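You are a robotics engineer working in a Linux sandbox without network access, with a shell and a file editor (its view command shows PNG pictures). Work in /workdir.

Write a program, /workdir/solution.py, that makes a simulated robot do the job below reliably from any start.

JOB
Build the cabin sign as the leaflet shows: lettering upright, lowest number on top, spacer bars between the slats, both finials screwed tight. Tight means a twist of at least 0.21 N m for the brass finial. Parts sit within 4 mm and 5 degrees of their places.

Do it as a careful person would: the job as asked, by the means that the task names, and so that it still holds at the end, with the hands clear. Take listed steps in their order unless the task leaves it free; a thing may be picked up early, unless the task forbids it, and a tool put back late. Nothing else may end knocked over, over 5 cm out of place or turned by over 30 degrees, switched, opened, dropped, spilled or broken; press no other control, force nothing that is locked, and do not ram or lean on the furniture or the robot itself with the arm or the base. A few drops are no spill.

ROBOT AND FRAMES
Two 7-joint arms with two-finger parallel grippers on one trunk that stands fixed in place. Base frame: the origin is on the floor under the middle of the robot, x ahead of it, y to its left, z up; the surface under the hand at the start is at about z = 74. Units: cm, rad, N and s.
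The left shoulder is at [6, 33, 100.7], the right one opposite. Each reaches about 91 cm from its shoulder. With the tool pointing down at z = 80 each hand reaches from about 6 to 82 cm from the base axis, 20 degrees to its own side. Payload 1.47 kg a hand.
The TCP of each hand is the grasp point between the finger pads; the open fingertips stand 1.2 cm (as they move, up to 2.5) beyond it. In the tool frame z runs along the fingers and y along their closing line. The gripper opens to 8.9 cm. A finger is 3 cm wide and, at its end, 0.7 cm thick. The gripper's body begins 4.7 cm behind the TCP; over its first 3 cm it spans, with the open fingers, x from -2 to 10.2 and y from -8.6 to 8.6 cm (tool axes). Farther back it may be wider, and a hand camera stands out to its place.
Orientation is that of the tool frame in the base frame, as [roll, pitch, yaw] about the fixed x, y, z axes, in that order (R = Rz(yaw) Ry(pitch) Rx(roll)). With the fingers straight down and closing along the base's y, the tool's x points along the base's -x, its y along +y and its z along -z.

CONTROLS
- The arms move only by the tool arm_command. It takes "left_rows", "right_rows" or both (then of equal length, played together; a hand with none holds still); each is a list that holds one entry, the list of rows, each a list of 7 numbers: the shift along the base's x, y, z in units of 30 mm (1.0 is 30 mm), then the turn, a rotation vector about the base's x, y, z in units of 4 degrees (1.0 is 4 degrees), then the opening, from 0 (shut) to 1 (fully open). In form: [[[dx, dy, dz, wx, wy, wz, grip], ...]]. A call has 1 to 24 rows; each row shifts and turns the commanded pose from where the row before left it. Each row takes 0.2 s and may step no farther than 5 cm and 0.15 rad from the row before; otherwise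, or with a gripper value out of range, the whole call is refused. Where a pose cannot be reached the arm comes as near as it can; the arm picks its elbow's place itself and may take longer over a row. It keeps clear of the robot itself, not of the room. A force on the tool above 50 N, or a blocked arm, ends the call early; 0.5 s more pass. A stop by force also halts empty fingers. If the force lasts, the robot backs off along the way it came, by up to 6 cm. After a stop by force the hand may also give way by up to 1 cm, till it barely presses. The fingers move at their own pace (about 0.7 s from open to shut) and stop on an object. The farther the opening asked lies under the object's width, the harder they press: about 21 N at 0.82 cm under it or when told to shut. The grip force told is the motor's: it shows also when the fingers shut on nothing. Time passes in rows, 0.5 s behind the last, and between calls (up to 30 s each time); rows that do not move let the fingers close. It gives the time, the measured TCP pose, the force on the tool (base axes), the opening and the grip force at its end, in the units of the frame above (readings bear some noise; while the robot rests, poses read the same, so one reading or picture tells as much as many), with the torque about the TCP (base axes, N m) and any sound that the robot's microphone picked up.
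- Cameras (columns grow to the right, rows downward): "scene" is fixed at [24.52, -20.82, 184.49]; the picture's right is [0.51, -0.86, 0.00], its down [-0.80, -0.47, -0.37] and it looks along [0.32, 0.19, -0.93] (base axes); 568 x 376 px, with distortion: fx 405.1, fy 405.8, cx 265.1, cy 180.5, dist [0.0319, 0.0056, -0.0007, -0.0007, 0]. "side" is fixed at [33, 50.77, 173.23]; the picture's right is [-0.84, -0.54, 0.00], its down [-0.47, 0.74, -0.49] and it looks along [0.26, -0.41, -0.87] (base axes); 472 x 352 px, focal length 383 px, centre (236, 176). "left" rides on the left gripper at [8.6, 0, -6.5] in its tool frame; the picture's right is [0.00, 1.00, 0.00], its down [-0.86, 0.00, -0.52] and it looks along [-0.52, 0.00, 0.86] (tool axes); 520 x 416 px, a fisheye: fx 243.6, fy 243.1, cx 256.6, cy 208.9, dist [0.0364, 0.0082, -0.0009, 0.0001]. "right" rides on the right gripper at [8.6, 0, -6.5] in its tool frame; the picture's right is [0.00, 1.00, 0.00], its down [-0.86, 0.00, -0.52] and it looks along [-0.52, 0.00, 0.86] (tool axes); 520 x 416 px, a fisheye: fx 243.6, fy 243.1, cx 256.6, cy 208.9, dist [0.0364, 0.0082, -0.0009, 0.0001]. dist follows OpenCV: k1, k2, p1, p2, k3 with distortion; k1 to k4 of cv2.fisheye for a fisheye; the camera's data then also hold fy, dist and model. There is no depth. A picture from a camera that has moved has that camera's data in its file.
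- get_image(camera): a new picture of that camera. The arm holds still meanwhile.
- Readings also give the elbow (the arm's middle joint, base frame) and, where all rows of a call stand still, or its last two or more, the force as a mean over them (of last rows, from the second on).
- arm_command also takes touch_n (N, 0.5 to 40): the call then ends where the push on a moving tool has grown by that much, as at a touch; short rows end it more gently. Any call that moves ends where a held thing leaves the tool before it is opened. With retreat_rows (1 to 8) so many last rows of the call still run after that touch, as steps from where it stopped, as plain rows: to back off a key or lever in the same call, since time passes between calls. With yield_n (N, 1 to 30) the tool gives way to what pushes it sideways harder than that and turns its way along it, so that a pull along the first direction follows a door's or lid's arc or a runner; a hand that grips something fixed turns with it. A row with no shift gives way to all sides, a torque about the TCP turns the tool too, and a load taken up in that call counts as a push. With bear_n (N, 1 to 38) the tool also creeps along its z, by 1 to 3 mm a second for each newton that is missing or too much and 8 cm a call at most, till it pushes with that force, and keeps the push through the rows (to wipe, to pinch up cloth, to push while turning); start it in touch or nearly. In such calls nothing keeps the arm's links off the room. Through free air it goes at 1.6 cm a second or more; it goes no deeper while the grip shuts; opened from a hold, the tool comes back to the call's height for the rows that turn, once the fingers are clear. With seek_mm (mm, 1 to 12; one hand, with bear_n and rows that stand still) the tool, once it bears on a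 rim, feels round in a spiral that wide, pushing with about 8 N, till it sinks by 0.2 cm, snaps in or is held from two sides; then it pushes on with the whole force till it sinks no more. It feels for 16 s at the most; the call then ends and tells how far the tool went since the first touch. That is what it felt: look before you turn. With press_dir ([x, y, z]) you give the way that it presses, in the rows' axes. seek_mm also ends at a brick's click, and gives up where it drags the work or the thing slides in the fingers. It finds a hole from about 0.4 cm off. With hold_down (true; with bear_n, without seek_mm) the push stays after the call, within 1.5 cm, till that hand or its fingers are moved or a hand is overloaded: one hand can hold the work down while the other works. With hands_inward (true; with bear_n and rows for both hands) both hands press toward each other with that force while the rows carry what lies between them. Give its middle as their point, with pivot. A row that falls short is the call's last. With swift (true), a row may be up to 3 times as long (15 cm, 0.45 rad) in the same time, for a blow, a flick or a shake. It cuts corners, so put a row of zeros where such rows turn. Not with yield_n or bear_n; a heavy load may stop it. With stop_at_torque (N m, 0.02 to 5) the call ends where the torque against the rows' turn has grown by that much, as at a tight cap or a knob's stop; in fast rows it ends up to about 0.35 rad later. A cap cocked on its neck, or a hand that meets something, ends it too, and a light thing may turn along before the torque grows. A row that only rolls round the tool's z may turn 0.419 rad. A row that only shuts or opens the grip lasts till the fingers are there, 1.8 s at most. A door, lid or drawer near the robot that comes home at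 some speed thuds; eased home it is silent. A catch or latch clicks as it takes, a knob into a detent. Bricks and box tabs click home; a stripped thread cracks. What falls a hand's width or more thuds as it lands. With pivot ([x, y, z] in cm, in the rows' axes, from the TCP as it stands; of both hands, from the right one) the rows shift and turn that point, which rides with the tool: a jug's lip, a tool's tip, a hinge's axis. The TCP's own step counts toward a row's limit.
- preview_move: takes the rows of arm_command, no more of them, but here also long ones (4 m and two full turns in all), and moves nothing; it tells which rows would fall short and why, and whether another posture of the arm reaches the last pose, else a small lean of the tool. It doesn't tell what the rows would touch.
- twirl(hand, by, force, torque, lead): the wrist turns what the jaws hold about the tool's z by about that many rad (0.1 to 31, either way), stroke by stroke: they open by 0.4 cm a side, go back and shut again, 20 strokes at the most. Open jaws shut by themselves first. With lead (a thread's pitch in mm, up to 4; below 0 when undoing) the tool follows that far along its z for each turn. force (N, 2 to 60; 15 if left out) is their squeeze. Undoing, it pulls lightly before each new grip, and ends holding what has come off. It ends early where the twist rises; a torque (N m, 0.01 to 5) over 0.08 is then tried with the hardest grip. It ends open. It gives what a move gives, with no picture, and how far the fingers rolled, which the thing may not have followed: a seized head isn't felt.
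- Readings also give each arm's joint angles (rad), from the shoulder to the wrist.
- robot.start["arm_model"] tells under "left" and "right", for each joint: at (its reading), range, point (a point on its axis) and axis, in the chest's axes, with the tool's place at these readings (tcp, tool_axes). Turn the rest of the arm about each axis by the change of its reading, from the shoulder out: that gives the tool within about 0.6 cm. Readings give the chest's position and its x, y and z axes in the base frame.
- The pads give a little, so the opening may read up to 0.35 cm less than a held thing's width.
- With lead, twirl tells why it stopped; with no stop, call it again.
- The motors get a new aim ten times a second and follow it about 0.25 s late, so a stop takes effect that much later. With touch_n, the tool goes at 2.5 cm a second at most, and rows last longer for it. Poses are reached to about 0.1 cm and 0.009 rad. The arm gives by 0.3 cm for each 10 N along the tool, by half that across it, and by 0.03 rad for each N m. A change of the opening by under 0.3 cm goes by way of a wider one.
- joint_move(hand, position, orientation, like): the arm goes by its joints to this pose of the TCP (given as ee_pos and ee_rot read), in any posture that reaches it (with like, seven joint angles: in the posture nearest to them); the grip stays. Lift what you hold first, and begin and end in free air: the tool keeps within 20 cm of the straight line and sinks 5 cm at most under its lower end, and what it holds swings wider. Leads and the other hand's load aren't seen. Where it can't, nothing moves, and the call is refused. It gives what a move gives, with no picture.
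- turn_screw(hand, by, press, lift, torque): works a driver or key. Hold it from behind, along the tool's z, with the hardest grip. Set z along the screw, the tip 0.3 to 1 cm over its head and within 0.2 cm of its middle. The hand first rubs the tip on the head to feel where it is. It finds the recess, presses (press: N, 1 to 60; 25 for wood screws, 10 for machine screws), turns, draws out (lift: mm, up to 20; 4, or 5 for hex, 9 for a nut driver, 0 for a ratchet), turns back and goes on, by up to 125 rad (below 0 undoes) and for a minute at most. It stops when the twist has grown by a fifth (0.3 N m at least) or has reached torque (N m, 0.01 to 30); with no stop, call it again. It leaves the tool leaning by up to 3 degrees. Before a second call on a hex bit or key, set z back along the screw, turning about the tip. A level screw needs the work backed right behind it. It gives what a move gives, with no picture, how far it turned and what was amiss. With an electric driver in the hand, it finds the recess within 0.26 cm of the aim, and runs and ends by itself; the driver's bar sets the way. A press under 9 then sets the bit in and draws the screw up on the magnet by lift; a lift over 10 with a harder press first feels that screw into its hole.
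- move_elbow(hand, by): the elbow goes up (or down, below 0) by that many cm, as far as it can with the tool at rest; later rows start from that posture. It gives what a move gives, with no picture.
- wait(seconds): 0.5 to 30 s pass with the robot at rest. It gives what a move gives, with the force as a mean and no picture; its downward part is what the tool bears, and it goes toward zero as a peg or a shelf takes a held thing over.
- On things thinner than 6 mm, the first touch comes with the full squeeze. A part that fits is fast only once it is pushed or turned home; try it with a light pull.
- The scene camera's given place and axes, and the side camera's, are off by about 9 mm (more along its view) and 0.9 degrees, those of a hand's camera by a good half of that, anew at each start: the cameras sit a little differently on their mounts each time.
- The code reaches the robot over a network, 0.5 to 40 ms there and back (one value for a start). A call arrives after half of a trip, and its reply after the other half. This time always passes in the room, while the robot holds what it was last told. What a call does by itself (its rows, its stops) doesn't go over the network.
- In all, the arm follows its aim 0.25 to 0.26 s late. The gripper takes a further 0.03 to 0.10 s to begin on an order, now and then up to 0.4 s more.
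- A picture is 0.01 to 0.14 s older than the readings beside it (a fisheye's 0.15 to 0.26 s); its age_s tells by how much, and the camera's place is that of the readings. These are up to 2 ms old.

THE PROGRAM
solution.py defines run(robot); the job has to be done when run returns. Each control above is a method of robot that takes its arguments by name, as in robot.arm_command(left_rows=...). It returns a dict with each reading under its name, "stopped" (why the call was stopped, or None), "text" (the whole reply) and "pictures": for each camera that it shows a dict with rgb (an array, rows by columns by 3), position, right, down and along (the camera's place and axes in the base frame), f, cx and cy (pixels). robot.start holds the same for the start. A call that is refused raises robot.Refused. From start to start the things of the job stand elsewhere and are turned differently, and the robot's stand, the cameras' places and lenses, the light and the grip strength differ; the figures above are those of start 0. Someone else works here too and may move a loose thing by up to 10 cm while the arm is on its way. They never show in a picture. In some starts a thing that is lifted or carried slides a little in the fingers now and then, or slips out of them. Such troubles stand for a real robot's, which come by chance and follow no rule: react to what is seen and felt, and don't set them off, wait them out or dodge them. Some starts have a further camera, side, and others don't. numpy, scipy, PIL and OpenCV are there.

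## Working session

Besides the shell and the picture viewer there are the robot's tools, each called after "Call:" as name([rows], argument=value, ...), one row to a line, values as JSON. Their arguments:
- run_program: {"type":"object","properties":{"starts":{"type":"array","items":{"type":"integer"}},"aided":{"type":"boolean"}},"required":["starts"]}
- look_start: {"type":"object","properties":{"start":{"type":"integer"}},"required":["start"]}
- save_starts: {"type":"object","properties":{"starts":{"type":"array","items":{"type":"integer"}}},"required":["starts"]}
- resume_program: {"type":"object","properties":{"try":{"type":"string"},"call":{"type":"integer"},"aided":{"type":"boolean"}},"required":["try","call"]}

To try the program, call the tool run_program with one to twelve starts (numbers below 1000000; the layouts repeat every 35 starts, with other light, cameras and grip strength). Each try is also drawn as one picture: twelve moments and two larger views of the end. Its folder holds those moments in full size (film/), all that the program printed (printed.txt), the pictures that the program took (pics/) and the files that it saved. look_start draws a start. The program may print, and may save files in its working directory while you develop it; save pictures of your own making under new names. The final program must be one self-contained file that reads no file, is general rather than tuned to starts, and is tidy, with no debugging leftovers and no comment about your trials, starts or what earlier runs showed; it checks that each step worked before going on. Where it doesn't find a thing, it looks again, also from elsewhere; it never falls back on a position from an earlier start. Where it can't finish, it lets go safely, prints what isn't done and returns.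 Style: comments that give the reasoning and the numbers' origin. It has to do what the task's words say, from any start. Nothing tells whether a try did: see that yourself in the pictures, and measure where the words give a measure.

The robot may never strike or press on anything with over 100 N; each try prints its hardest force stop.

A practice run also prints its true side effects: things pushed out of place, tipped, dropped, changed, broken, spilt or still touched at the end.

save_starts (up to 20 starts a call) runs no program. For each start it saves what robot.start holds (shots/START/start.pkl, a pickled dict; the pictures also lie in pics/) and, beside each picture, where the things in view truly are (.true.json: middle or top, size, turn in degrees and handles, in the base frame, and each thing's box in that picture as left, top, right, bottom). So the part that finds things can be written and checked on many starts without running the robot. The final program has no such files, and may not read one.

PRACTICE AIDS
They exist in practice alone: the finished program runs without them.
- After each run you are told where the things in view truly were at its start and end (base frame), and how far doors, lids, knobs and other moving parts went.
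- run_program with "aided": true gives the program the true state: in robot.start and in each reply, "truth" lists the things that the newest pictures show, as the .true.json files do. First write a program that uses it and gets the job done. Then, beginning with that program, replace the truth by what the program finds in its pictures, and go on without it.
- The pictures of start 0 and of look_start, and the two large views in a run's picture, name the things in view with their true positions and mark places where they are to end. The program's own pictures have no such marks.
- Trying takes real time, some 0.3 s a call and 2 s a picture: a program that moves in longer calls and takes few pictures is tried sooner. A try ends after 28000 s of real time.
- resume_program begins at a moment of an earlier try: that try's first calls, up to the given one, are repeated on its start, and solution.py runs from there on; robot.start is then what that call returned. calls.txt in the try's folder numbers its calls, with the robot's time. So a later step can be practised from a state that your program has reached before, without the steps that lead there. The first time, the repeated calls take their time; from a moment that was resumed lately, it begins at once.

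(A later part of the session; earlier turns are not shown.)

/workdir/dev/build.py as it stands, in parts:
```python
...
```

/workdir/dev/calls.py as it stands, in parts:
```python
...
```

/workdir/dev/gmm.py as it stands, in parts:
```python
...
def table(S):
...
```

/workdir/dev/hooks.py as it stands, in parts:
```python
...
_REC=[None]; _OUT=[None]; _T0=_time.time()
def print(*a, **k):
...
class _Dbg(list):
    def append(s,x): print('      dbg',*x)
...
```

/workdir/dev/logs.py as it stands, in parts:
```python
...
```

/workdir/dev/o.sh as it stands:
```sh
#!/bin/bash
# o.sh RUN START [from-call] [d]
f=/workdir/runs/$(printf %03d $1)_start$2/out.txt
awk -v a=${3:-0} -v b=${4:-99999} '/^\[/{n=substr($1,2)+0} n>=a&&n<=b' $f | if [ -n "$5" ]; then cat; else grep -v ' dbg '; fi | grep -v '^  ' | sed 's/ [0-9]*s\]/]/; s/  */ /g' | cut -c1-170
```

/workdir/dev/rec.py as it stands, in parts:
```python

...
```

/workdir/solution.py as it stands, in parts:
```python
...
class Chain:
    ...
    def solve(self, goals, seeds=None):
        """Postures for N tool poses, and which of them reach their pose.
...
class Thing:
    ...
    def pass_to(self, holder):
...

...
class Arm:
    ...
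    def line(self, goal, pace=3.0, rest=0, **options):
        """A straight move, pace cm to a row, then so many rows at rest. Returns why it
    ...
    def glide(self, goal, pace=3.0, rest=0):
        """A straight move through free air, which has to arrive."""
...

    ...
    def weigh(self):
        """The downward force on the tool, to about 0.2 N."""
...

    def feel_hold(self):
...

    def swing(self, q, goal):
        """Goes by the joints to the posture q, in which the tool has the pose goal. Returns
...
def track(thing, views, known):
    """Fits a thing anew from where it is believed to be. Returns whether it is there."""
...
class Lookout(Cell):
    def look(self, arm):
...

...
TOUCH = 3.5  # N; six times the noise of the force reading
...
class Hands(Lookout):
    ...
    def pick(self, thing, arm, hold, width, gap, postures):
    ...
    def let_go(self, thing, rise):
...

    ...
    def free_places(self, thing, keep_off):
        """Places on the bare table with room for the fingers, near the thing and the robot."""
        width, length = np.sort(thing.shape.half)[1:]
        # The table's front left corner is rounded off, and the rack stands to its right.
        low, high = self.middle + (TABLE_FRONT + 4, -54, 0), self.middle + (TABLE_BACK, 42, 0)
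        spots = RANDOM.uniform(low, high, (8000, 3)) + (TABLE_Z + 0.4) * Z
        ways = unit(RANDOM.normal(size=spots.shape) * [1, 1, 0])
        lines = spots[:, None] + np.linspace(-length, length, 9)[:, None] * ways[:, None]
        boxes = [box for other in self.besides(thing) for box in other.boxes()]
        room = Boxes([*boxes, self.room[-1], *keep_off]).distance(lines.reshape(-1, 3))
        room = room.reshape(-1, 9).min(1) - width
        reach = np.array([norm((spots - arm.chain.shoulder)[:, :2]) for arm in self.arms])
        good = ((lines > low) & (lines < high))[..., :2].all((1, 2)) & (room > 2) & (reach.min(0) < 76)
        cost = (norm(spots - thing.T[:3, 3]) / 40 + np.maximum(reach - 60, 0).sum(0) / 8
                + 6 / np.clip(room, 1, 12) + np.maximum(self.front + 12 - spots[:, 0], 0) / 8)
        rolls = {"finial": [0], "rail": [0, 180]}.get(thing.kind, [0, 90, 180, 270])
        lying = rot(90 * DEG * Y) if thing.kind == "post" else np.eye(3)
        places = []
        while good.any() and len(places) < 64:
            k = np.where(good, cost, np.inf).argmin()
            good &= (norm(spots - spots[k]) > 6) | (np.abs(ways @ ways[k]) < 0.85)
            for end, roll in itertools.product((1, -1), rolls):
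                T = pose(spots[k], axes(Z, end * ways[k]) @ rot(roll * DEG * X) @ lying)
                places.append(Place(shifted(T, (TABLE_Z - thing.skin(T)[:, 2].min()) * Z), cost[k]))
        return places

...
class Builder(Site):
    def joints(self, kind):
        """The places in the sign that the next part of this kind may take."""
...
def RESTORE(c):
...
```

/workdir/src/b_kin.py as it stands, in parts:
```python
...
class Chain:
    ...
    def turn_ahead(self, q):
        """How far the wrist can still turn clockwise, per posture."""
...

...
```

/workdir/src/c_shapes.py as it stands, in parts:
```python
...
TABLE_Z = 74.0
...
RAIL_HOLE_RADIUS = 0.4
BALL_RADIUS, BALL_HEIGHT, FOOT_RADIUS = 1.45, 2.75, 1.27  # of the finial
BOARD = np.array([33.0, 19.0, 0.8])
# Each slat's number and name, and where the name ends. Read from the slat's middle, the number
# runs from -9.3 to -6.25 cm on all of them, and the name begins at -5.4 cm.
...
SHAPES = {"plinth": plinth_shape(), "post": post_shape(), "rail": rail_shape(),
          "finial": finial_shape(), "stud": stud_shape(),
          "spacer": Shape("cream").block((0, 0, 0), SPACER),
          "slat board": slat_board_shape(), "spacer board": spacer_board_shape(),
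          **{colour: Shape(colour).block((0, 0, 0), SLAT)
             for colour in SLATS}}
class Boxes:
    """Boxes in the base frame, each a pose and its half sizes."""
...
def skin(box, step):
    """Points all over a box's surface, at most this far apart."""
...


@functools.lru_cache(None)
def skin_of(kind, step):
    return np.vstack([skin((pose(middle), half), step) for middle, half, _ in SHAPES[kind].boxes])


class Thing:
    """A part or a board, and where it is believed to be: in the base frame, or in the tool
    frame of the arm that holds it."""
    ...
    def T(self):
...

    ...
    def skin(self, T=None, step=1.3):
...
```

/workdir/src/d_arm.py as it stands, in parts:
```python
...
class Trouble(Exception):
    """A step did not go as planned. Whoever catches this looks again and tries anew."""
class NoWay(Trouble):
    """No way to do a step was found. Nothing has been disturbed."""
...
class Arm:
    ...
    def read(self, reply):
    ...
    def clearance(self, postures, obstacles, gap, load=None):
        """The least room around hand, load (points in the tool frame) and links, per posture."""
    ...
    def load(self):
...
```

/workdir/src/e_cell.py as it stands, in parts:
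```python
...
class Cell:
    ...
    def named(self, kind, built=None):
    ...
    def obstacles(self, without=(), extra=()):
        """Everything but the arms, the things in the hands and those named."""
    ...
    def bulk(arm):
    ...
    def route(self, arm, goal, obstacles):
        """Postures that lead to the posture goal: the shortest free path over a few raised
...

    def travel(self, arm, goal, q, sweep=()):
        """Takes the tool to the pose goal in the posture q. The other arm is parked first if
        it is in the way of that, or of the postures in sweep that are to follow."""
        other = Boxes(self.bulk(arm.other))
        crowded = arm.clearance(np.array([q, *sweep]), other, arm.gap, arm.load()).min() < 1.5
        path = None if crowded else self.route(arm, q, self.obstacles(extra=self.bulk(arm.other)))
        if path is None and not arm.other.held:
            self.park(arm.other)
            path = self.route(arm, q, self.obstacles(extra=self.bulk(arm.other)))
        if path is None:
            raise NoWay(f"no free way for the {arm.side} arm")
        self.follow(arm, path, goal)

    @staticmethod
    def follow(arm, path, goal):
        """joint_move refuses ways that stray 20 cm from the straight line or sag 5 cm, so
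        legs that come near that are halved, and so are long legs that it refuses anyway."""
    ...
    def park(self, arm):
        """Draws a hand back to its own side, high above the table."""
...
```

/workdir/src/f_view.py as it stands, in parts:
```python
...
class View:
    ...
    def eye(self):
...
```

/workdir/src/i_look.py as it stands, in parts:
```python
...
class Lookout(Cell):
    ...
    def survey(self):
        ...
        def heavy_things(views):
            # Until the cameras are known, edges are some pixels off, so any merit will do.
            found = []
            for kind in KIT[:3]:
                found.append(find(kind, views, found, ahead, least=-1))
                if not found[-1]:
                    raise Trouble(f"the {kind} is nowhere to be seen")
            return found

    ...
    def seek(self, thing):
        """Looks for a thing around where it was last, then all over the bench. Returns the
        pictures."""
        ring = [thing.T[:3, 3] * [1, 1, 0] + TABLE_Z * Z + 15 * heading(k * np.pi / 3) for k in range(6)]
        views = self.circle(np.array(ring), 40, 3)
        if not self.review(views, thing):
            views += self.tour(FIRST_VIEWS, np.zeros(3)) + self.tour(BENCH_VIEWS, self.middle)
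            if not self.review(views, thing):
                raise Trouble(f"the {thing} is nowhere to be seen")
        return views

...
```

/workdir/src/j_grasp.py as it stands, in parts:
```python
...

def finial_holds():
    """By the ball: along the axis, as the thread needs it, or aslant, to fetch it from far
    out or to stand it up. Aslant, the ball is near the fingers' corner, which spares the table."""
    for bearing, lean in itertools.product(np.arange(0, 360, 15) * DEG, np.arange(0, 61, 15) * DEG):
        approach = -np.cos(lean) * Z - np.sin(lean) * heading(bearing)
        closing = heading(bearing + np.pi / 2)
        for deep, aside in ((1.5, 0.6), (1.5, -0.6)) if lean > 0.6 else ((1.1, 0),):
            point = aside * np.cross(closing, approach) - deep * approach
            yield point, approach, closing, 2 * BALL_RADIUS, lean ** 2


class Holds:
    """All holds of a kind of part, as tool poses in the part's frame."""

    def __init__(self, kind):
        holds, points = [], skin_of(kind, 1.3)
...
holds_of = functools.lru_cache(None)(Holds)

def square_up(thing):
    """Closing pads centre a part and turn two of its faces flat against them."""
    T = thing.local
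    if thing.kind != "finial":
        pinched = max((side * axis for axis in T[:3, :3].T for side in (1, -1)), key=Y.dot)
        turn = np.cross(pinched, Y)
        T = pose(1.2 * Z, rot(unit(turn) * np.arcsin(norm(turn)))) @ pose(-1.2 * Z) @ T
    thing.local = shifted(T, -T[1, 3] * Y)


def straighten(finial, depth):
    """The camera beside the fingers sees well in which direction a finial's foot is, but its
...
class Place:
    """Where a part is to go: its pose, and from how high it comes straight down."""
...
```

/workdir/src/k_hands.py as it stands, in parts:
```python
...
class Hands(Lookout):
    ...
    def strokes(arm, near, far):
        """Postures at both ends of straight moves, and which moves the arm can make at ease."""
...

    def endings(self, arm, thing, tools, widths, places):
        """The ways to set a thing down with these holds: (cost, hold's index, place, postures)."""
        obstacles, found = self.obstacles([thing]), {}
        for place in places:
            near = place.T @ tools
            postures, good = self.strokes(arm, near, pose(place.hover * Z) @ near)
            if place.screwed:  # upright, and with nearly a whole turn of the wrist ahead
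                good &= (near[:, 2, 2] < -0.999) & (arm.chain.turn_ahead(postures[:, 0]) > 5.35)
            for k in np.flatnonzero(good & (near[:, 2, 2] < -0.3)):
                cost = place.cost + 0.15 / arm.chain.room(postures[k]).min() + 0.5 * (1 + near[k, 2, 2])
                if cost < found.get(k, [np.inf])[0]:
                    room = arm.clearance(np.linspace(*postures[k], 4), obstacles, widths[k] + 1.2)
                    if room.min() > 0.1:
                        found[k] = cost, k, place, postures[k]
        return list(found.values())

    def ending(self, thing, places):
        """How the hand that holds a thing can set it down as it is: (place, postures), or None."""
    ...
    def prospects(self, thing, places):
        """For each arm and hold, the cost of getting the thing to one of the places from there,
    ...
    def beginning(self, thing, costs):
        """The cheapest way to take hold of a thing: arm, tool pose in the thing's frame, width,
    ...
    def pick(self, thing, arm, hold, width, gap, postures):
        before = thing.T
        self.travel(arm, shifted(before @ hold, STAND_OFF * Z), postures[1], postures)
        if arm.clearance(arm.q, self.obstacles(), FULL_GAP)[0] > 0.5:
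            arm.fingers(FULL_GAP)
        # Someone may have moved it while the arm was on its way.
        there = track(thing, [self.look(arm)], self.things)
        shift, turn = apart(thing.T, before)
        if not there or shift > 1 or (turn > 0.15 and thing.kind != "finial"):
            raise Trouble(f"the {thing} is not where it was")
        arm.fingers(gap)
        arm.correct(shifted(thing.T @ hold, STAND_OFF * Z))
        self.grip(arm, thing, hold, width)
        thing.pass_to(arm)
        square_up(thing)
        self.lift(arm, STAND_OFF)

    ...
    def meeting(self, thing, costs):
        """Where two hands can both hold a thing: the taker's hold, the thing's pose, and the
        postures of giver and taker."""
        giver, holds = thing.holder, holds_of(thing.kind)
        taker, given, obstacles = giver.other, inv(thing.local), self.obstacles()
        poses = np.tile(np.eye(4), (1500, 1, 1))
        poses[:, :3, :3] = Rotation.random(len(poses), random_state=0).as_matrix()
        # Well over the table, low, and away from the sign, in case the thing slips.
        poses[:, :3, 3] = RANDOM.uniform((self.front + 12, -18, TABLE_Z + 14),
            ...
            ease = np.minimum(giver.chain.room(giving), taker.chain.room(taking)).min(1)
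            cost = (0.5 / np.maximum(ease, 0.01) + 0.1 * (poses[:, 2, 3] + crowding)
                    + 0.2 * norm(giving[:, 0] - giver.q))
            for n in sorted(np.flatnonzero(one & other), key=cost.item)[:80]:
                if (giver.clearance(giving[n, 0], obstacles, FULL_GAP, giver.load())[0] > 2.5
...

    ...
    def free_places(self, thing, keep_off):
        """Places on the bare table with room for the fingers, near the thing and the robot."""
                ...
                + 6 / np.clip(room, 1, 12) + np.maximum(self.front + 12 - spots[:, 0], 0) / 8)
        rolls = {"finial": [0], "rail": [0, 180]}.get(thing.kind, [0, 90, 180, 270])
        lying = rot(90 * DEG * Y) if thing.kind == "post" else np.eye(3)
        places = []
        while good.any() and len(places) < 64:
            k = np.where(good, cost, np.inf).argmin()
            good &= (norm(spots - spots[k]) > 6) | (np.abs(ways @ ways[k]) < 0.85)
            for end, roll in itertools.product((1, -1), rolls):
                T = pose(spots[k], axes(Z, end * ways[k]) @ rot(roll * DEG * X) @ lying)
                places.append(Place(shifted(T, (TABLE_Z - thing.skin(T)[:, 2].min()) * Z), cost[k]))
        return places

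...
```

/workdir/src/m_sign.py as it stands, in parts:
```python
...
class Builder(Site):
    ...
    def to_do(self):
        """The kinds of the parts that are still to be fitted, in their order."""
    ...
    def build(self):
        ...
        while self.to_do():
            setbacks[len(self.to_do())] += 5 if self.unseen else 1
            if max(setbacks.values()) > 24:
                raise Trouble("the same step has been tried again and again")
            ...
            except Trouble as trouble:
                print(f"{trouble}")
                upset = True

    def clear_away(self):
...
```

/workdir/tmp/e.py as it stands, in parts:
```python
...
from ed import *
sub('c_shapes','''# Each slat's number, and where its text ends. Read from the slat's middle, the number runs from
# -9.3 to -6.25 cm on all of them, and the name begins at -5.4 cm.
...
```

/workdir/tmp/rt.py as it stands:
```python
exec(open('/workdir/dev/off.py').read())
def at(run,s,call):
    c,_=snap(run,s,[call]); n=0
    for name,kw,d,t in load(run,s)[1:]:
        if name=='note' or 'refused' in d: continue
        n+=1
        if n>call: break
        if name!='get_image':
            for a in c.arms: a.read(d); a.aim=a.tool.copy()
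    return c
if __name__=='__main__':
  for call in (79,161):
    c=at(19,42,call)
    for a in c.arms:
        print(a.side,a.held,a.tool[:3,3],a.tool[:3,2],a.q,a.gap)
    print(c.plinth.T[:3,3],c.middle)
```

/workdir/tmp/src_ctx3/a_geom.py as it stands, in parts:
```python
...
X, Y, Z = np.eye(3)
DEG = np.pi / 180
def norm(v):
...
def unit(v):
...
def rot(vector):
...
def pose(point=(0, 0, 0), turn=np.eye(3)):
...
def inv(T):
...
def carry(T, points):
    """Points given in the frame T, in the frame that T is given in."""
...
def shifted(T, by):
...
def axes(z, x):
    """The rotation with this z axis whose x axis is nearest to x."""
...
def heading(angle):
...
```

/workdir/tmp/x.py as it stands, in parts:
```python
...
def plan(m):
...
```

```bash
cd /workdir && export OMP_NUM_THREADS=1 && cat > tmp/e1.py <<'E'
import sys; sys.path.insert(0,'dev'); from ed import *
fun('e_cell','travel','''
    def travel(self, arm, goal, q, sweep=()):
        """Takes the tool to the pose goal in the posture q. If the other arm is in the way of
        that, or of the postures in sweep that are to follow, it is parked first, and if the two
        are entangled, both are."""
        for yielding in (None, arm.other, arm, arm.other):
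            if yielding is arm or (yielding and not yielding.held):
                with contextlib.suppress(NoWay):
                    self.park(yielding)
            other = self.bulk(arm.other)
            room = arm.clearance(np.array([q, *sweep]), Boxes(other), arm.gap, arm.load()).min()
            path = room > (0.5 if yielding else 1.5) and self.route(arm, q, self.obstacles(extra=other))
            if path:
                return self.follow(arm, path, goal)
        raise NoWay(f"no free way for the {arm.side} arm")
''')
sub('k_hands','''            cost = (0.5 / np.maximum(ease, 0.01) + 0.1 * (poses[:, 2, 3] + crowding)
                    + 0.2 * norm(giving[:, 0] - giver.q))
''','''            # Arms whose wrists have changed sides can hardly get past each other afterwards.
            spread = poses[:, 1, :3] @ (carry(given, -25 * Z) - carry(holds.T[k], -25 * Z))
            crossing = np.maximum(22 - spread * np.sign(giver.chain.shoulder[1]), 0)
            cost = (0.5 / np.maximum(ease, 0.01) + 0.1 * (poses[:, 2, 3] + crowding + crossing)
                    + 0.2 * norm(giving[:, 0] - giver.q))
''')
E
python tmp/e1.py; cat >> dev/hooks.py <<'E'
class _Cap(BaseException): pass
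_TROUBLES=[0]
_recover=Builder.recover
def _recover2(c):
    _TROUBLES[0]+=1
    if _TROUBLES[0]>9 or _REC[0].n-_CALL0>1100: raise RuntimeError('dev cap')
    return _recover(c)
Builder.recover=_recover2
E
dev/o.sh 19 51 481 700 | head -60
```

```text
[481] built True [ 0.33 -0.14 0.02] [-0.01 0.35 2.6 ]
[481] == checkpoint finial
[492] the finial has slipped out of the fingers
[506] review finial [69.96 40.24 76.24] False lost
[506] == checkpoint finial
[515] no hand can take the finial to its place
[525] the finial has slipped out of the fingers
[540] review finial [67.96 0.82 75.37] False lost
[540] == checkpoint finial
[554] no hand can take the finial to its place
[554] no hand can take the finial to its place
[554] laying the finial on a free spot
[554] no hand can get at the finial
[567] review finial [68. 0.87 75.45] False lost
[567] == checkpoint finial
[581] no hand can take the finial to its place
[581] no hand can take the finial to its place
[581] laying the finial on a free spot
[581] no hand can get at the finial
[594] review finial [68.01 0.9 75.45] False lost
[594] == checkpoint finial
[608] no hand can take the finial to its place
[608] no hand can take the finial to its place
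[608] laying the finial on a free spot
[608] no hand can get at the finial
[621] review finial [67.97 0.86 75.49] False lost
[621] == checkpoint finial
[635] no hand can take the finial to its place
[635] no hand can take the finial to its place
[635] laying the finial on a free spot
[635] no hand can get at the finial
[648] review finial [67.99 0.9 75.48] False lost
[648] == checkpoint finial
[662] no hand can take the finial to its place
[662] no hand can take the finial to its place
[662] laying the finial on a free spot
[662] no hand can get at the finial
[675] review finial [67.94 0.86 75.5 ] False lost
[675] == checkpoint finial
[689] no hand can take the finial to its place
[689] no hand can take the finial to its place
[689] laying the finial on a free spot
[689] no hand can get at the finial
```

```bash
cd /workdir && for s in 71 42 35; do dev/o.sh 19 $s | grep 'checkpoint finial' | head -1; done; python dev/calls.py 19 51 487 493 ee_pos finger_gap grasp_force;  python dev/calls.py 19 51 520 526 ee_pos finger_gap grasp_force; python - <<'E'
import sys; sys.path.insert(0,'dev')
from logs import *
for s in (71,42,35,51):
    n=0; out=[]
    prev=None
    for name,kw,d,t in load(19,s)[1:]:
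        if name=='note' or 'refused' in d: continue
        n+=1
        if name=='arm_command':
            h='left' if 'left_rows' in kw else 'right'
            r=kw[h+'_rows'][0]
            if len(r)==1 and r[0][6]==0 and prev and prev[h+'_finger_gap']>d[h+'_finger_gap']+.3: out.append((n,h[0],d[h+'_finger_gap'],d[h+'_grasp_force']))
        if 'left_finger_gap' in d: prev=d
    print(s,out[:22])
E
```

```text
[414] == checkpoint finial
[537] == checkpoint finial
[1255] == checkpoint finial
487 arm_com l [67.35, 38.74, 85.57] 4.7 0.0  
488 arm_com l [67.53, 38.86, 85.68] 4.7 0.0  
489 arm_com l [67.47, 38.76, 78.64] 4.7 0.0  
490 arm_com l [67.46, 38.76, 78.64] 2.79 25.8  
491 arm_com l [67.63, 38.81, 85.78] 2.79 25.9  
492 joint_m l [64.31, 30.11, 95.83] 0.03 20.7 stopped (left hand): the held thing left the tool; the commanded pose  
520 arm_com l [68.73, 44.56, 85.58] 4.62 0.0  
521 arm_com l [68.76, 44.58, 78.58] 4.62 0.1  
522 arm_com l [68.77, 44.58, 78.58] 2.85 25.7  
523 arm_com l [68.7, 44.57, 85.54] 2.85 25.9  
524 joint_m l [59.31, 25.41, 104.45] 2.85 26.5  
525 joint_m l [53.67, 20.14, 105.15] 0.01 21.4 stopped (left hand): the held thing left the tool; the commanded pose  thud
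71 [(66, 'r', 3.41, 26.8), (109, 'r', 3.41, 27.3), (121, 'l', 3.41, 26.7), (154, 'r', 1.21, 26.9), (190, 'r', 1.21, 27.1), (224, 'l', 1.21, 26.9), (258, 'l', 1.18, 27.0), (289, 'r', 1.2, 26.8), (322, 'l', 1.22, 26.9), (355, 'r', 1.21, 26.9), (388, 'l', 4.19, 26.8), (423, 'l', 2.84, 26.6), (450, 'l', 2.85, 27.0), (472, 'l', 2.87, 26.6), (499, 'l', 2.79, 26.5), (540, 'l', 2.81, 27.6)]
42 [(66, 'r', 3.39, 27.8), (99, 'l', 3.41, 27.9), (145, 'r', 3.4, 27.8), (159, 'l', 3.4, 28.0), (185, 'r', 3.38, 27.7), (206, 'r', 3.42, 27.9), (251, 'r', 1.19, 27.6), (284, 'l', 1.21, 27.8), (320, 'r', 1.2, 28.0), (357, 'l', 1.16, 28.3), (400, 'r', 1.22, 28.1), (433, 'l', 1.21, 27.6), (468, 'r', 1.23, 27.9), (504, 'r', 4.2, 27.2), (545, 'l', 2.85, 28.1), (573, 'l', 2.81, 27.8), (590, 'l', 2.86, 27.7), (614, 'r', 2.86, 28.0), (685, 'r', 2.75, 27.9), (726, 'r', 2.75, 27.7), (767, 'r', 2.69, 28.0), (808, 'r', 2.71, 28.2)]
35 [(56, 'l', 4.39, 28.1), (76, 'r', 3.39, 28.5), (122, 'r', 3.39, 28.3), (143, 'l', 3.4, 28.4), (180, 'r', 1.22, 27.5), (203, 'l', 1.21, 27.8), (230, 'r', 1.21, 28.3), (258, 'l', 1.19, 27.8), (282, 'r', 1.18, 28.4), (303, 'r', 1.19, 27.5), (327, 'l', 1.2, 27.4), (355, 'r', 1.2, 27.3), (380, 'l', 1.19, 27.3), (405, 'r', 1.19, 28.1), (426, 'r', 1.18, 28.1), (448, 'l', 1.2, 27.8), (473, 'r', 1.22, 28.0), (516, 'l', 1.21, 27.6), (540, 'r', 1.21, 28.1), (566, 'l', 1.2, 27.6), (590, 'r', 1.25, 27.8), (621, 'r', 1.22, 28.0)]
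51 [(58, 'r', 4.42, 25.6), (80, 'l', 4.41, 25.8), (100, 'r', 3.39, 26.0), (111, 'l', 3.4, 25.9), (155, 'r', 3.4, 26.1), (189, 'r', 1.17, 25.5), (222, 'l', 1.18, 26.0), (267, 'l', 1.21, 25.8), (300, 'l', 1.18, 26.3), (342, 'r', 1.21, 25.6), (375, 'l', 1.18, 25.7), (408, 'r', 1.2, 26.0), (455, 'l', 4.27, 25.9), (490, 'l', 2.79, 25.8), (522, 'l', 2.85, 25.7)]
```

```bash
cd /workdir && export OMP_NUM_THREADS=1 && tail -25 solution.py | cut -c1-200 | tail -22
```

```text
    except Exception as e: print(' '+_tb.format_exc()[-2500:]); print('CRASH',repr(e))
    print('end; cpu %.0f s, wall %.0f s'%(_time.process_time(),_time.time()-_T0))
_look=Lookout.look
def _look2(c,arm):
    v=_look(c,arm)
    if _REC[0]: _REC[0].note('look',(_REC[0].n,[(t.kind,t.local.tolist(),t.holder and t.holder.side,t.level,bool(t.sure),t.built) for t in c.things],[(a.camera.fix,a.camera.offset,np.array(a.sightings
    return v
Lookout.look=_look2
_STATE=_pickle.loads(_zl.decompress(_b64.b64decode("eJzNvXk8VV37+J+pUqZKZAwhJNJgzj6GbPOQIco8lJkMZYzMRJlSFJF5SFSGJluTMlSKQmSKyFyaM3zXco6c5/7cn/3pfu7fHz+v5/Xcq7P2Xud6r+ta17rWeEKoz+rGr1j8C0oRilvp7eDodsQr
def _run(r):
    c=Builder(r); RESTORE(c)
    for f in sorted(c.named('finial'),key=lambda p:norm(p.T[:2,3])):
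        T0=f.T; costs=c.prospects(f,c.joints('finial')); plan=c.beginning(f,costs); c.pick(f,*plan); arm=f.holder; home=arm.aim.copy(); q0=arm.q.copy()
        try:
            for k in range(3):
                v=c.look(arm); track(f,[v],c.things); print('rest',arm.gap,f.local[:3,3],arm.weigh()); arm.feel_hold()
            for k in range(3):
                g=shifted(home,(-10,-6,8)); arm.swing(arm.chain.solve(g,arm.q)[0][0],g); arm.swing(q0,home)
                v=c.look(arm); track(f,[v],c.things); print('swung',arm.gap,f.local[:3,3])
            arm.line(shifted(home,-6.9*Z),pace=.5,touch_n=TOUCH); c.let_go(f,7)
        except Trouble as e:
            print(str(e)); f.pass_to(None); f.local=T0
```

```bash
cd /workdir && dev/o.sh 19 71 414 560 | grep -v twist
```

```text
[414] built True [ 0.04 -0.25 -0.01] [-0. 0.3 0.02]
[414] == checkpoint finial
[432] off [0.19 0.06 2.18] turn [-0.41 -0.02 0.05] hold [-0.09 0.06 1.18] mouths [59.86 -0.27]
[436] off [ 0.04 -0.11 2.41] turn [0. 0.27 0.04] hold [-0.1 0.07 1.18] mouths [59.87 -0.26]
[437] at 0.3 [-0.01 0.12 0.14]
[439] entered [-0.01 0.05 -0.41] [ 0.8 -0.4 0.3] [-0.02 -0.02 0.01]
[443] pull 0.62 [-0.23 0.12 -4.36]
[448] twirl None 15.882 None [-0.03 0.09 0.97]
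[463] built True [-0.08 -0.15 0. ] [-0. 0. 0.]
[463] == checkpoint finial
[481] off [-0.06 0.31 2.18] turn [ 0.02 -0.39 -0.3 ] hold [-0.06 0. 1.13] mouths [36.35 10.77]
[485] off [0.01 0.08 2.37] turn [ 0.43 -0.1 0.08] hold [-0.04 0.02 1.13] mouths [36.33 10.75]
[486] at 0.3 [-0.04 -0.05 0.27]
[488] entered [-0.02 -0.06 -0.38] [-0.2 0.3 0.4] [ 0.02 -0.01 0. ]
[492] pull 0.84 [ 1.47 0.23 -5.4 ]
[497] twirl None 16.755 None [-0.05 -0.35 0.77]
[519] built False [ 0.15 -0.39 0. ] [-0. 0. -0.]
[519] the finial is not seen to sit in its place
[535] review finial [36.35 10.74 99.75] True lost
[535] == checkpoint finial
[550] built True [ 0.03 -0.06 0. ] [-0. 0. -0.]
[550] the sign is built
[551] end; cpu 158 s, wall 1096 s
```

```bash
cd /workdir && ls runs/019_start71 | head -20; ls runs/019_start71/film | head; cat runs/019_start71/printed.txt | tail -5; ls runs/*.* 2>/dev/null | head
```

```text
calls.txt
film
film.png
log.pkl
out.txt
pics
printed.txt
solution.py
00_0s.png
01_46s.png
02_92s.png
03_133s.png
04_189s.png
05_242s.png
06_335s.png
07_420s.png
08_578s.png
09_853s.png
[516] the finial holds a twist of 0.31 N m
[519] the finial is not seen to sit in its place
[546] the finial holds a twist of 0.31 N m
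[550] the sign is built
[551] end; cpu 158 s, wall 1096 s
```

```bash
cd /workdir && export OMP_NUM_THREADS=1 && cat > tmp/e2.py <<'E'
import sys; sys.path.insert(0,'dev'); from ed import *
fun('j_grasp','finial_holds','''
def finial_holds():
    """By the ball: along the axis, as the thread needs it, or aslant, to fetch it from far
    out or to stand it up. Aslant, the ball is near the fingers' corner, which spares the table.
    One that has rolled against something may only be taken by its two ends."""
    for bearing in np.arange(0, 360, 15) * DEG:
        out, closing = heading(bearing), heading(bearing + np.pi / 2)
        for lean in np.arange(0, 121, 15) * DEG:
            approach = -np.cos(lean) * Z - np.sin(lean) * out
            for deep, aside in ((1.5, 0.6), (1.5, -0.6)) if lean > 0.6 else ((1.1, 0),):
                point = aside * np.cross(closing, approach) - deep * approach
                yield point, approach, closing, 2 * BALL_RADIUS, lean ** 2
        for aside in (0.6, -0.6):
            yield FINIAL_MIDDLE + aside * closing + 1.5 * out, -out, Z, BALL_HEIGHT + BALL_RADIUS, 4
''')
fun('j_grasp','square_up','''
def square_up(thing):
    """Closing pads centre a part and turn two of its faces flat against them."""
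    T, middle = thing.local, np.zeros(3)
    if thing.kind != "finial" or abs(T[1, 2]) > 0.7:
        pinched = max((side * axis for axis in T[:3, :3].T for side in (1, -1)), key=Y.dot)
        turn = np.cross(pinched, Y)
        T = pose(1.2 * Z, rot(unit(turn) * np.arcsin(norm(turn)))) @ pose(-1.2 * Z) @ T
        middle = FINIAL_MIDDLE * (thing.kind == "finial")
    thing.local = shifted(T, -carry(T, middle)[1] * Y)
''')
sub('c_shapes','''# of the finial
''','''# of the finial
FINIAL_MIDDLE = (BALL_RADIUS - BALL_HEIGHT) / 2 * Z  # from the middle of its ball
''')
fun('c_shapes','skin_of','''
@functools.lru_cache(None)
def skin_of(kind, step):
    shape, sphere = SHAPES[kind], unit(skin((np.eye(4), np.ones(3)), 1.0))
    return np.vstack([skin((pose(middle), half), step) for middle, half, _ in shape.boxes]
                     + [middle + radius * sphere for middle, radius in shape.balls])
''')
fun('k_hands','endings','''
    def endings(self, arm, thing, tools, widths, places):
        """The ways to set a thing down with these holds: (cost, hold's index, place, postures)."""
        obstacles, found = self.obstacles([thing]), {}
        for place in places:
            near = place.T @ tools
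            keep = np.flatnonzero(near[:, 2, 2] < (-0.999 if place.screwed else -0.3))
            postures, good = self.strokes(arm, near[keep], pose(place.hover * Z) @ near[keep])
            if place.screwed:  # upright, and with nearly a whole turn of the wrist ahead
                good &= arm.chain.turn_ahead(postures[:, 0]) > 5.35
            for k, q in zip(keep[good], postures[good]):
                cost = place.cost + 0.15 / arm.chain.room(q).min() + 0.5 * (1 + near[k, 2, 2])
                if cost < found.get(k, [np.inf])[0] - 0.02:
                    if arm.clearance(np.linspace(*q, 4), obstacles, widths[k] + 1.2).min() > 0.1:
                        found[k] = cost, k, place, q
        return list(found.values())
''')
sub('k_hands','''        rolls = {"finial": [0], "rail": [0, 180]}.get(thing.kind, [0, 90, 180, 270])
        lying = rot(90 * DEG * Y) if thing.kind == "post" else np.eye(3)
        places = []
''','''        rolls = [rot(k * 90 * DEG * X) for k in range(4)]
        stances = {"post": [roll @ rot(90 * DEG * Y) for roll in rolls], "rail": rolls[::2],
                   "finial": [np.eye(3), rot(-86 * DEG * Y)]}.get(thing.kind, rolls)
        places = []
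''')
sub('k_hands','''            for end, roll in itertools.product((1, -1), rolls):
                T = pose(spots[k], axes(Z, end * ways[k]) @ rot(roll * DEG * X) @ lying)
                places.append(Place(shifted(T, (TABLE_Z - thing.skin(T)[:, 2].min()) * Z), cost[k]))
''','''            for end, stance in itertools.product((1, -1), stances):
                T = pose(spots[k], axes(Z, end * ways[k]) @ stance)
                # A finial that cannot be stood up at once is laid with its ball towards the robot.
                lying = (thing.kind == "finial") * (5 * (1 - T[2, 2]) + T[0, 2])
                places.append(Place(shifted(T, (TABLE_Z - thing.skin(T)[:, 2].min()) * Z), cost[k] + lying))
''')
sub('d_arm','''@functools.lru_cache(None)
def hand_boxes''','''class Lost(Trouble):
    """A thing was not found anywhere on the bench."""


@functools.lru_cache(None)
def hand_boxes''')
sub('i_look','raise Trouble(f"the {kind} is nowhere','raise Lost(f"the {kind} is nowhere')
sub('i_look','raise Trouble(f"the {thing} is nowhere','raise Lost(f"the {thing} is nowhere')
sub('m_sign','''            setbacks[len(self.to_do())] += 5 if self.unseen else 1
''','''            setbacks[len(self.to_do())] += 1
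''')
sub('m_sign','''                print(f"{trouble}")
''','''                print(f"{trouble}")
                setbacks[len(self.to_do())] += 6 * isinstance(trouble, Lost)
''')
E
python tmp/e2.py; cat > tmp/ly.py <<'E'
exec(open('/workdir/tmp/rt.py').read().split("if __name__")[0])
c=at(19,51,567)
for f in c.named('finial'):
    t0=time.time()
    print(f.T)
    pl=c.free_places(f,()); costs=c.prospects(f,pl); t1=time.time()-t0; p=c.beginning(f,costs)
    print(len(holds_of('finial').T),t1,time.time()-t0, p and (p[0].side,p[1],(f.T@p[1]),p[2:4]))
    if p:
        a=p[0]; T0=f.T; f.holder=a; a.held=f; f.local=inv(p[1]); a.gap=p[2]; e=c.ending(f,pl); print('->',e[0].T,e[0].cost); f.holder=None; a.held=None; f.local=e[0].T
        pl=c.free_places(f,()); costs=c.prospects(f,pl);p=c.beginning(f,costs)
        a=p[0]; print(a.side,f.T@p[1]); f.holder=a; a.held=f; f.local=inv(p[1]); a.gap=p[2]; e=c.ending(f,pl); print('->',e[0].T,e[0].cost,e[0].T@p[1]); f.holder=None; a.held=None; f.local=T0
E
python tmp/ly.py
```

```text
[[-0.05  0.68  0.73 69.95]
 [-0.09 -0.73  0.68 40.24]
 [ 0.99 -0.03  0.1  76.27]
 [ 0.    0.    0.    1.  ]]
816 36.372127532958984 36.49604392051697 ('left', array([[ 0.26,  0.  , -0.97,  1.6 ],
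       [-0.  , -1.  , -0.  ,  0.  ],
       [-0.97, -0.  , -0.26, -0.19],
       [ 0.  ,  0.  ,  0.  ,  1.  ]]), array([[-0.72, -0.68, -0.14, 69.73],
       [-0.68,  0.73, -0.09, 39.96],
       [ 0.16,  0.03, -0.99, 77.85],
       [ 0.  ,  0.  ,  0.  ,  1.  ]]), (np.float64(2.9), np.float64(4.7)))
-> [[ 0.05  0.65 -0.76 47.46]
 [-0.05  0.76  0.65 -6.63]
 [ 1.    0.    0.07 75.45]
 [ 0.    0.    0.    1.  ]] 6.373697036402298
right [[-0.58  0.65  0.5  47.06]
 [ 0.49  0.76 -0.42 -6.29]
 [-0.66  0.   -0.75 76.97]
 [ 0.    0.    0.    1.  ]]
-> [[-0.08  1.    0.   47.27]
 [-1.   -0.08  0.   -6.44]
 [ 0.    0.    1.   76.75]
 [ 0.    0.    0.    1.  ]] 1.3375915396216467 [[ 0.06  1.    0.06 47.15]
 [ 0.7  -0.08  0.7  -7.92]
 [ 0.71 -0.   -0.71 77.39]
 [ 0.    0.    0.    1.  ]]
[[ 0.01 -0.94  0.35 67.93]
 [ 0.1  -0.35 -0.93  0.84]
 [ 1.    0.04  0.09 75.49]
 [ 0.    0.    0.    1.  ]]
816 27.623458862304688 27.880143880844116 ('left', array([[-0.  , -0.  , -1.  ,  1.5 ],
       [-1.  ,  0.  , -0.  , -0.6 ],
       [-0.  ,  1.  ,  0.  , -0.65],
       [ 0.  ,  0.  ,  0.  ,  1.  ]]), array([[ 0.94,  0.35, -0.01, 68.29],
       [ 0.35, -0.93, -0.1 ,  1.8 ],
       [-0.04,  0.09, -1.  , 76.9 ],
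       [ 0.  ,  0.  ,  0.  ,  1.  ]]), (np.float64(4.2), np.float64(5.4)))
-> [[ 0.07 -0.19 -0.98 45.91]
 [ 0.01  0.98 -0.19 -6.42]
 [ 1.    0.    0.07 75.45]
 [ 0.    0.    0.    1.  ]] 5.535604048271528
right [[-0.74 -0.19  0.64 45.38]
 [-0.14  0.98  0.12 -6.52]
 [-0.66  0.   -0.75 76.97]
 [ 0.    0.    0.    1.  ]]
-> [[ 0.56  0.83  0.   46.65]
 [-0.83  0.56  0.   -6.47]
 [ 0.    0.    1.   76.75]
 [ 0.    0.    0.    1.  ]] 1.3141207207321988 [[-0.39  0.83 -0.39 47.47]
 [ 0.59  0.56  0.59 -7.7 ]
 [ 0.71 -0.   -0.71 77.39]
 [ 0.    0.    0.    1.  ]]
```

```bash
cd /workdir && export OMP_NUM_THREADS=1 && python - <<'E'
import sys; sys.path.insert(0,'dev'); from ed import *
sub('k_hands','while good.any() and len(places) < 64:','while good.any() and len(places) < 16 * len(stances):')
E
python dev/build.py 19 51 481 >/dev/null && cat >> solution.py <<'E'
def _run(r):
    c=Builder(r); RESTORE(c)
    for f in sorted(c.named('finial'),key=lambda p:norm(p.T[:2,3])):
        T0=f.T; costs=c.prospects(f,c.joints('finial')); plan=list(c.beginning(f,costs)); plan[1]=plan[1]@pose(0.9*Z); c.pick(f,*plan); arm=f.holder; home=arm.aim.copy(); q0=arm.q.copy()
        try:
            v=c.look(arm); track(f,[v],c.things); print('rest',arm.gap,f.local[:3,3],f.local[:3,2],arm.weigh()); arm.feel_hold()
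            for k in range(6):
                g=shifted(home,(-10,-6,3)); 
                if k<2: arm.glide(g,pace=1); arm.glide(home,pace=1)
                else: arm.swing(arm.chain.solve(g,arm.q)[0][0],g); arm.swing(q0,home)
                v=c.look(arm); track(f,[v],c.things); print('swung',arm.gap,f.local[:3,3],f.local[:3,2])
            arm.line(shifted(home,-6.9*Z),pace=.5,touch_n=TOUCH); c.let_go(f,7)
        except Trouble as e:
            print(str(e)); f.pass_to(None); f.local=T0; arm.line(shifted(arm.tool,Z)); arm.line(shifted(arm.tool,Z))
E
```

```text
(no output)
```

Call:
resume_program(try="019_start51", call=481)

```text
start 51: the program ran to its end; ended at 883 s after 60 calls; force stops 0; side effects: none; picture: runs/021_start51/film.png
truly, at the start (base frame, cm): sign plinth middle [64.6, 5.6, 75.8], turned 179.0 degrees; grooved post middle [52.7, -40.5, 75.7], turned -126.0 degrees; grooved post middle [53.1, -43.2, 79.1], turned -126.0 degrees; blue name slat middle [52.3, -25.0, 76.6], turned -180.0 degrees; spacer bar middle [52.3, 45.5, 76.2], turned -180.0 degrees; red name slat middle [52.3, -15.8, 76.6], turned -180.0 degrees; spacer bar middle [52.3, 41.9, 76.2], turned -180.0 degrees; black name slat middle [52.3, -29.6, 76.6], turned -180.0 degrees; spacer bar middle [52.3, 38.3, 76.2], turned -180.0 degrees; green name slat middle [52.3, -20.4, 76.6], turned -180.0 degrees; top rail middle [51.9, 22.8, 75.1], turned -22.0 degrees; brass finial middle [68.8, 44.5, 76.9], turned 90.0 degrees; brass finial middle [67.5, 38.7, 76.9], turned 101.0 degrees; spacer board middle [55.8, 38.3, 74.8], turned -90.0 degrees; slat board middle [55.8, -22.7, 75.5], turned -90.0 degrees; cabin sign leaflet middle [84.0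, 35.9, 87.3], turned -89.0 degrees
truly, at the end (base frame, cm): sign plinth middle [52.0, 5.3, 75.8], turned 136.0 degrees; grooved post middle [61.4, -3.7, 86.7], turned 137.0 degrees; grooved post middle [42.6, 14.3, 86.7], turned -44.0 degrees; blue name slat middle [52.0, 5.3, 79.4], turned 136.0 degrees; spacer bar middle [52.0, 5.3, 91.4], turned 136.0 degrees; red name slat middle [52.0, 5.3, 84.2], turned 136.0 degrees; spacer bar middle [51.9, 5.4, 86.6], turned 137.0 degrees; black name slat middle [52.0, 5.2, 89.0], turned 136.0 degrees; spacer bar middle [52.0, 5.4, 81.8], turned 136.0 degrees; green name slat middle [51.9, 5.4, 93.8], turned 136.0 degrees; top rail middle [51.8, 5.3, 96.4], turned -44.0 degrees; brass finial middle [68.8, 44.4, 76.9], turned 92.0 degrees; brass finial middle [68.7, 39.2, 76.1], turned -62.0 degrees; cabin sign leaflet middle [84.0, 35.9, 87.3], turned -89.0 degrees; spacer board middle [55.8, 38.3, 74.8], turned -90.0 degrees; slat board middle [55.8, -22.7, 75.5], turned -90.0 degrees
[494] rest 2.86 [-0.06  0.01  0.07] [-0.01 -0.   -1.  ] 0.65
[498] swung 2.86 [-0.04  0.01  0.05] [-0.01 -0.   -1.  ]
[500] the finial has slipped out of the fingers
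[514] rest 2.81 [ 0.11 -0.    0.13] [-0.  0. -1.] 0.66
[518] swung 2.81 [ 0.13 -0.    0.11] [-0.01  0.   -1.  ]
[522] swung 2.81 [ 0.14 -0.    0.1 ] [-0.01  0.01 -1.  ]
[526] swung 2.81 [0.14 0.   0.09] [-0.01  0.01 -1.  ]
[530] swung 2.81 [0.14 0.   0.09] [-0.    0.01 -1.  ]
[534] swung 2.81 [0.14 0.   0.09] [-0.    0.01 -1.  ]
[538] swung 2.81 [0.14 0.   0.09] [-0.    0.01 -1.  ]
[541] end; cpu 4 s, wall 77 s
```

```bash
cd /workdir && export OMP_NUM_THREADS=1 && python dev/build.py 19 51 540 | tail -1
```

```text
resume at call 540 finial
```

Call:
resume_program(try="019_start51", call=540)

```text
start 51: the program ran to its end; ended at 1528 s after 207 calls; force stops 0; side effects: none; picture: runs/022_start51/film.png
truly, at the start (base frame, cm): sign plinth middle [64.6, 5.6, 75.8], turned 179.0 degrees; grooved post middle [52.7, -40.5, 75.7], turned -126.0 degrees; grooved post middle [53.1, -43.2, 79.1], turned -126.0 degrees; blue name slat middle [52.3, -25.0, 76.6], turned -180.0 degrees; spacer bar middle [52.3, 45.5, 76.2], turned -180.0 degrees; red name slat middle [52.3, -15.8, 76.6], turned -180.0 degrees; spacer bar middle [52.3, 41.9, 76.2], turned -180.0 degrees; black name slat middle [52.3, -29.6, 76.6], turned -180.0 degrees; spacer bar middle [52.3, 38.3, 76.2], turned -180.0 degrees; green name slat middle [52.3, -20.4, 76.6], turned -180.0 degrees; top rail middle [51.9, 22.8, 75.1], turned -22.0 degrees; brass finial middle [68.8, 44.5, 76.9], turned 90.0 degrees; brass finial middle [67.5, 38.7, 76.9], turned 101.0 degrees; spacer board middle [55.8, 38.3, 74.8], turned -90.0 degrees; slat board middle [55.8, -22.7, 75.5], turned -90.0 degrees; cabin sign leaflet middle [84.0, 35.9, 87.3], turned -89.0 degrees
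truly, at the end (base frame, cm): sign plinth middle [52.0, 5.3, 75.8], turned 136.0 degrees; grooved post middle [61.4, -3.7, 86.7], turned 133.0 degrees; grooved post middle [42.6, 14.2, 86.7], turned -46.0 degrees; blue name slat middle [52.0, 5.3, 79.4], turned 137.0 degrees; spacer bar middle [52.1, 5.3, 91.4], turned 137.0 degrees; red name slat middle [52.0, 5.3, 84.2], turned 137.0 degrees; spacer bar middle [52.0, 5.3, 86.6], turned 137.0 degrees; black name slat middle [52.1, 5.2, 89.0], turned 137.0 degrees; spacer bar middle [52.0, 5.4, 81.8], turned 137.0 degrees; green name slat middle [52.0, 5.3, 93.8], turned 137.0 degrees; top rail middle [52.1, 5.3, 96.4], turned -43.0 degrees; brass finial middle [42.6, 14.2, 99.1], turned 99.0 degrees; brass finial middle [61.4, -3.7, 99.1], turned 87.0 degrees; green plaque middle [27.1, -65.0, 95.7], turned -180.0 degrees; lacquer spray can middle [-7.0, -62.0, 103.8], turned -180.0 degrees
truly, parts that move: lacquer spray button slides from 0 (shut) to 3 (open) mm: -0 at the start, -0 to -0 on the way, -0 at the end
[589] the finial did not go in; trying again
[621] the finial holds a twist of 0.32 N m
[624] laying the finial on a free spot
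[628] the finial is not where it was
[652] laying the finial on a free spot
[672] laying the finial on a free spot
[741] the finial holds a twist of 0.31 N m
[744] the sign is built
[746] end; cpu 97 s, wall 754 s
```

```bash
cd /workdir && dev/o.sh 22 51 | grep -v twist; python dev/build.py
```

```text
[540] == checkpoint finial
[565] review finial [56.83 17.99 76.75] True lost
[582] off [0.1 0.06 2.18] turn [ 0.29 0.11 -0.01] hold [-0.2 0.06 1.1 ] mouths [42.58 14.17]
[586] off [-0.08 0.02 2.4 ] turn [-0.1 -0.01 0.05] hold [-0.19 0.05 1.1 ] mouths [42.58 14.18]
[587] at 0.3 [0.02 0.12 0.27]
[589] entered [ 0. 0.05 -0. ] [-0.1 0.5 0.3] [ 0.03 -0.02 -0.02]
[589] the finial did not go in; trying again
[593] off [ 0.09 -0.02 2.59] turn [ 0.32 -0.22 0.04] hold [-0.2 0.05 1.09] mouths [42.59 14.18]
[594] at 0.3 [-0.08 -0.11 0.2 ]
[596] entered [-0. -0.17 -0.43] [-0.6 -0.3 0.5] [-0.03 0.08 0. ]
[600] pull 0.86 [-0.02 0.26 -4.47]
[605] twirl None 18.85 None [ 0.01 -0.07 0.73]
[624] built True [ 0.07 -0.13 0. ] [-0. 0. 0.]
[624] == checkpoint finial
[624] no hand can take the finial to its place
[624] laying the finial on a free spot
[628] the finial is not where it was
[639] review finial [63.07 21.27 75.29] False lost
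[639] == checkpoint finial
[652] no hand can take the finial to its place
[652] laying the finial on a free spot
[672] == checkpoint finial
[672] no hand can take the finial to its place
[672] laying the finial on a free spot
[693] == checkpoint finial
[713] off [-0.13 0.21 2.14] turn [0.13 0.28 0.03] hold [-0.04 0.02 1.02] mouths [61.53 -3.68]
[717] off [ 0.03 -0.02 2.32] turn [-0.25 -0.03 0.04] hold [-0.03 0.03 1.02] mouths [61.54 -3.68]
[718] at 0.3 [-0.05 -0.07 0.32]
[720] entered [-0.09 -0.03 -0.44] [-0.1 0.1 -0.4] [ 0.01 -0.02 0.03]
[724] pull 0.84 [-0.29 0.25 -4.33]
[729] twirl None 19.024 None [-0.03 -0.17 0.56]
[744] built True [-0.03 -0.22 0. ] [ 0. -0. 0.]
[744] the sign is built
[746] end; cpu 97 s, wall 754 s
```

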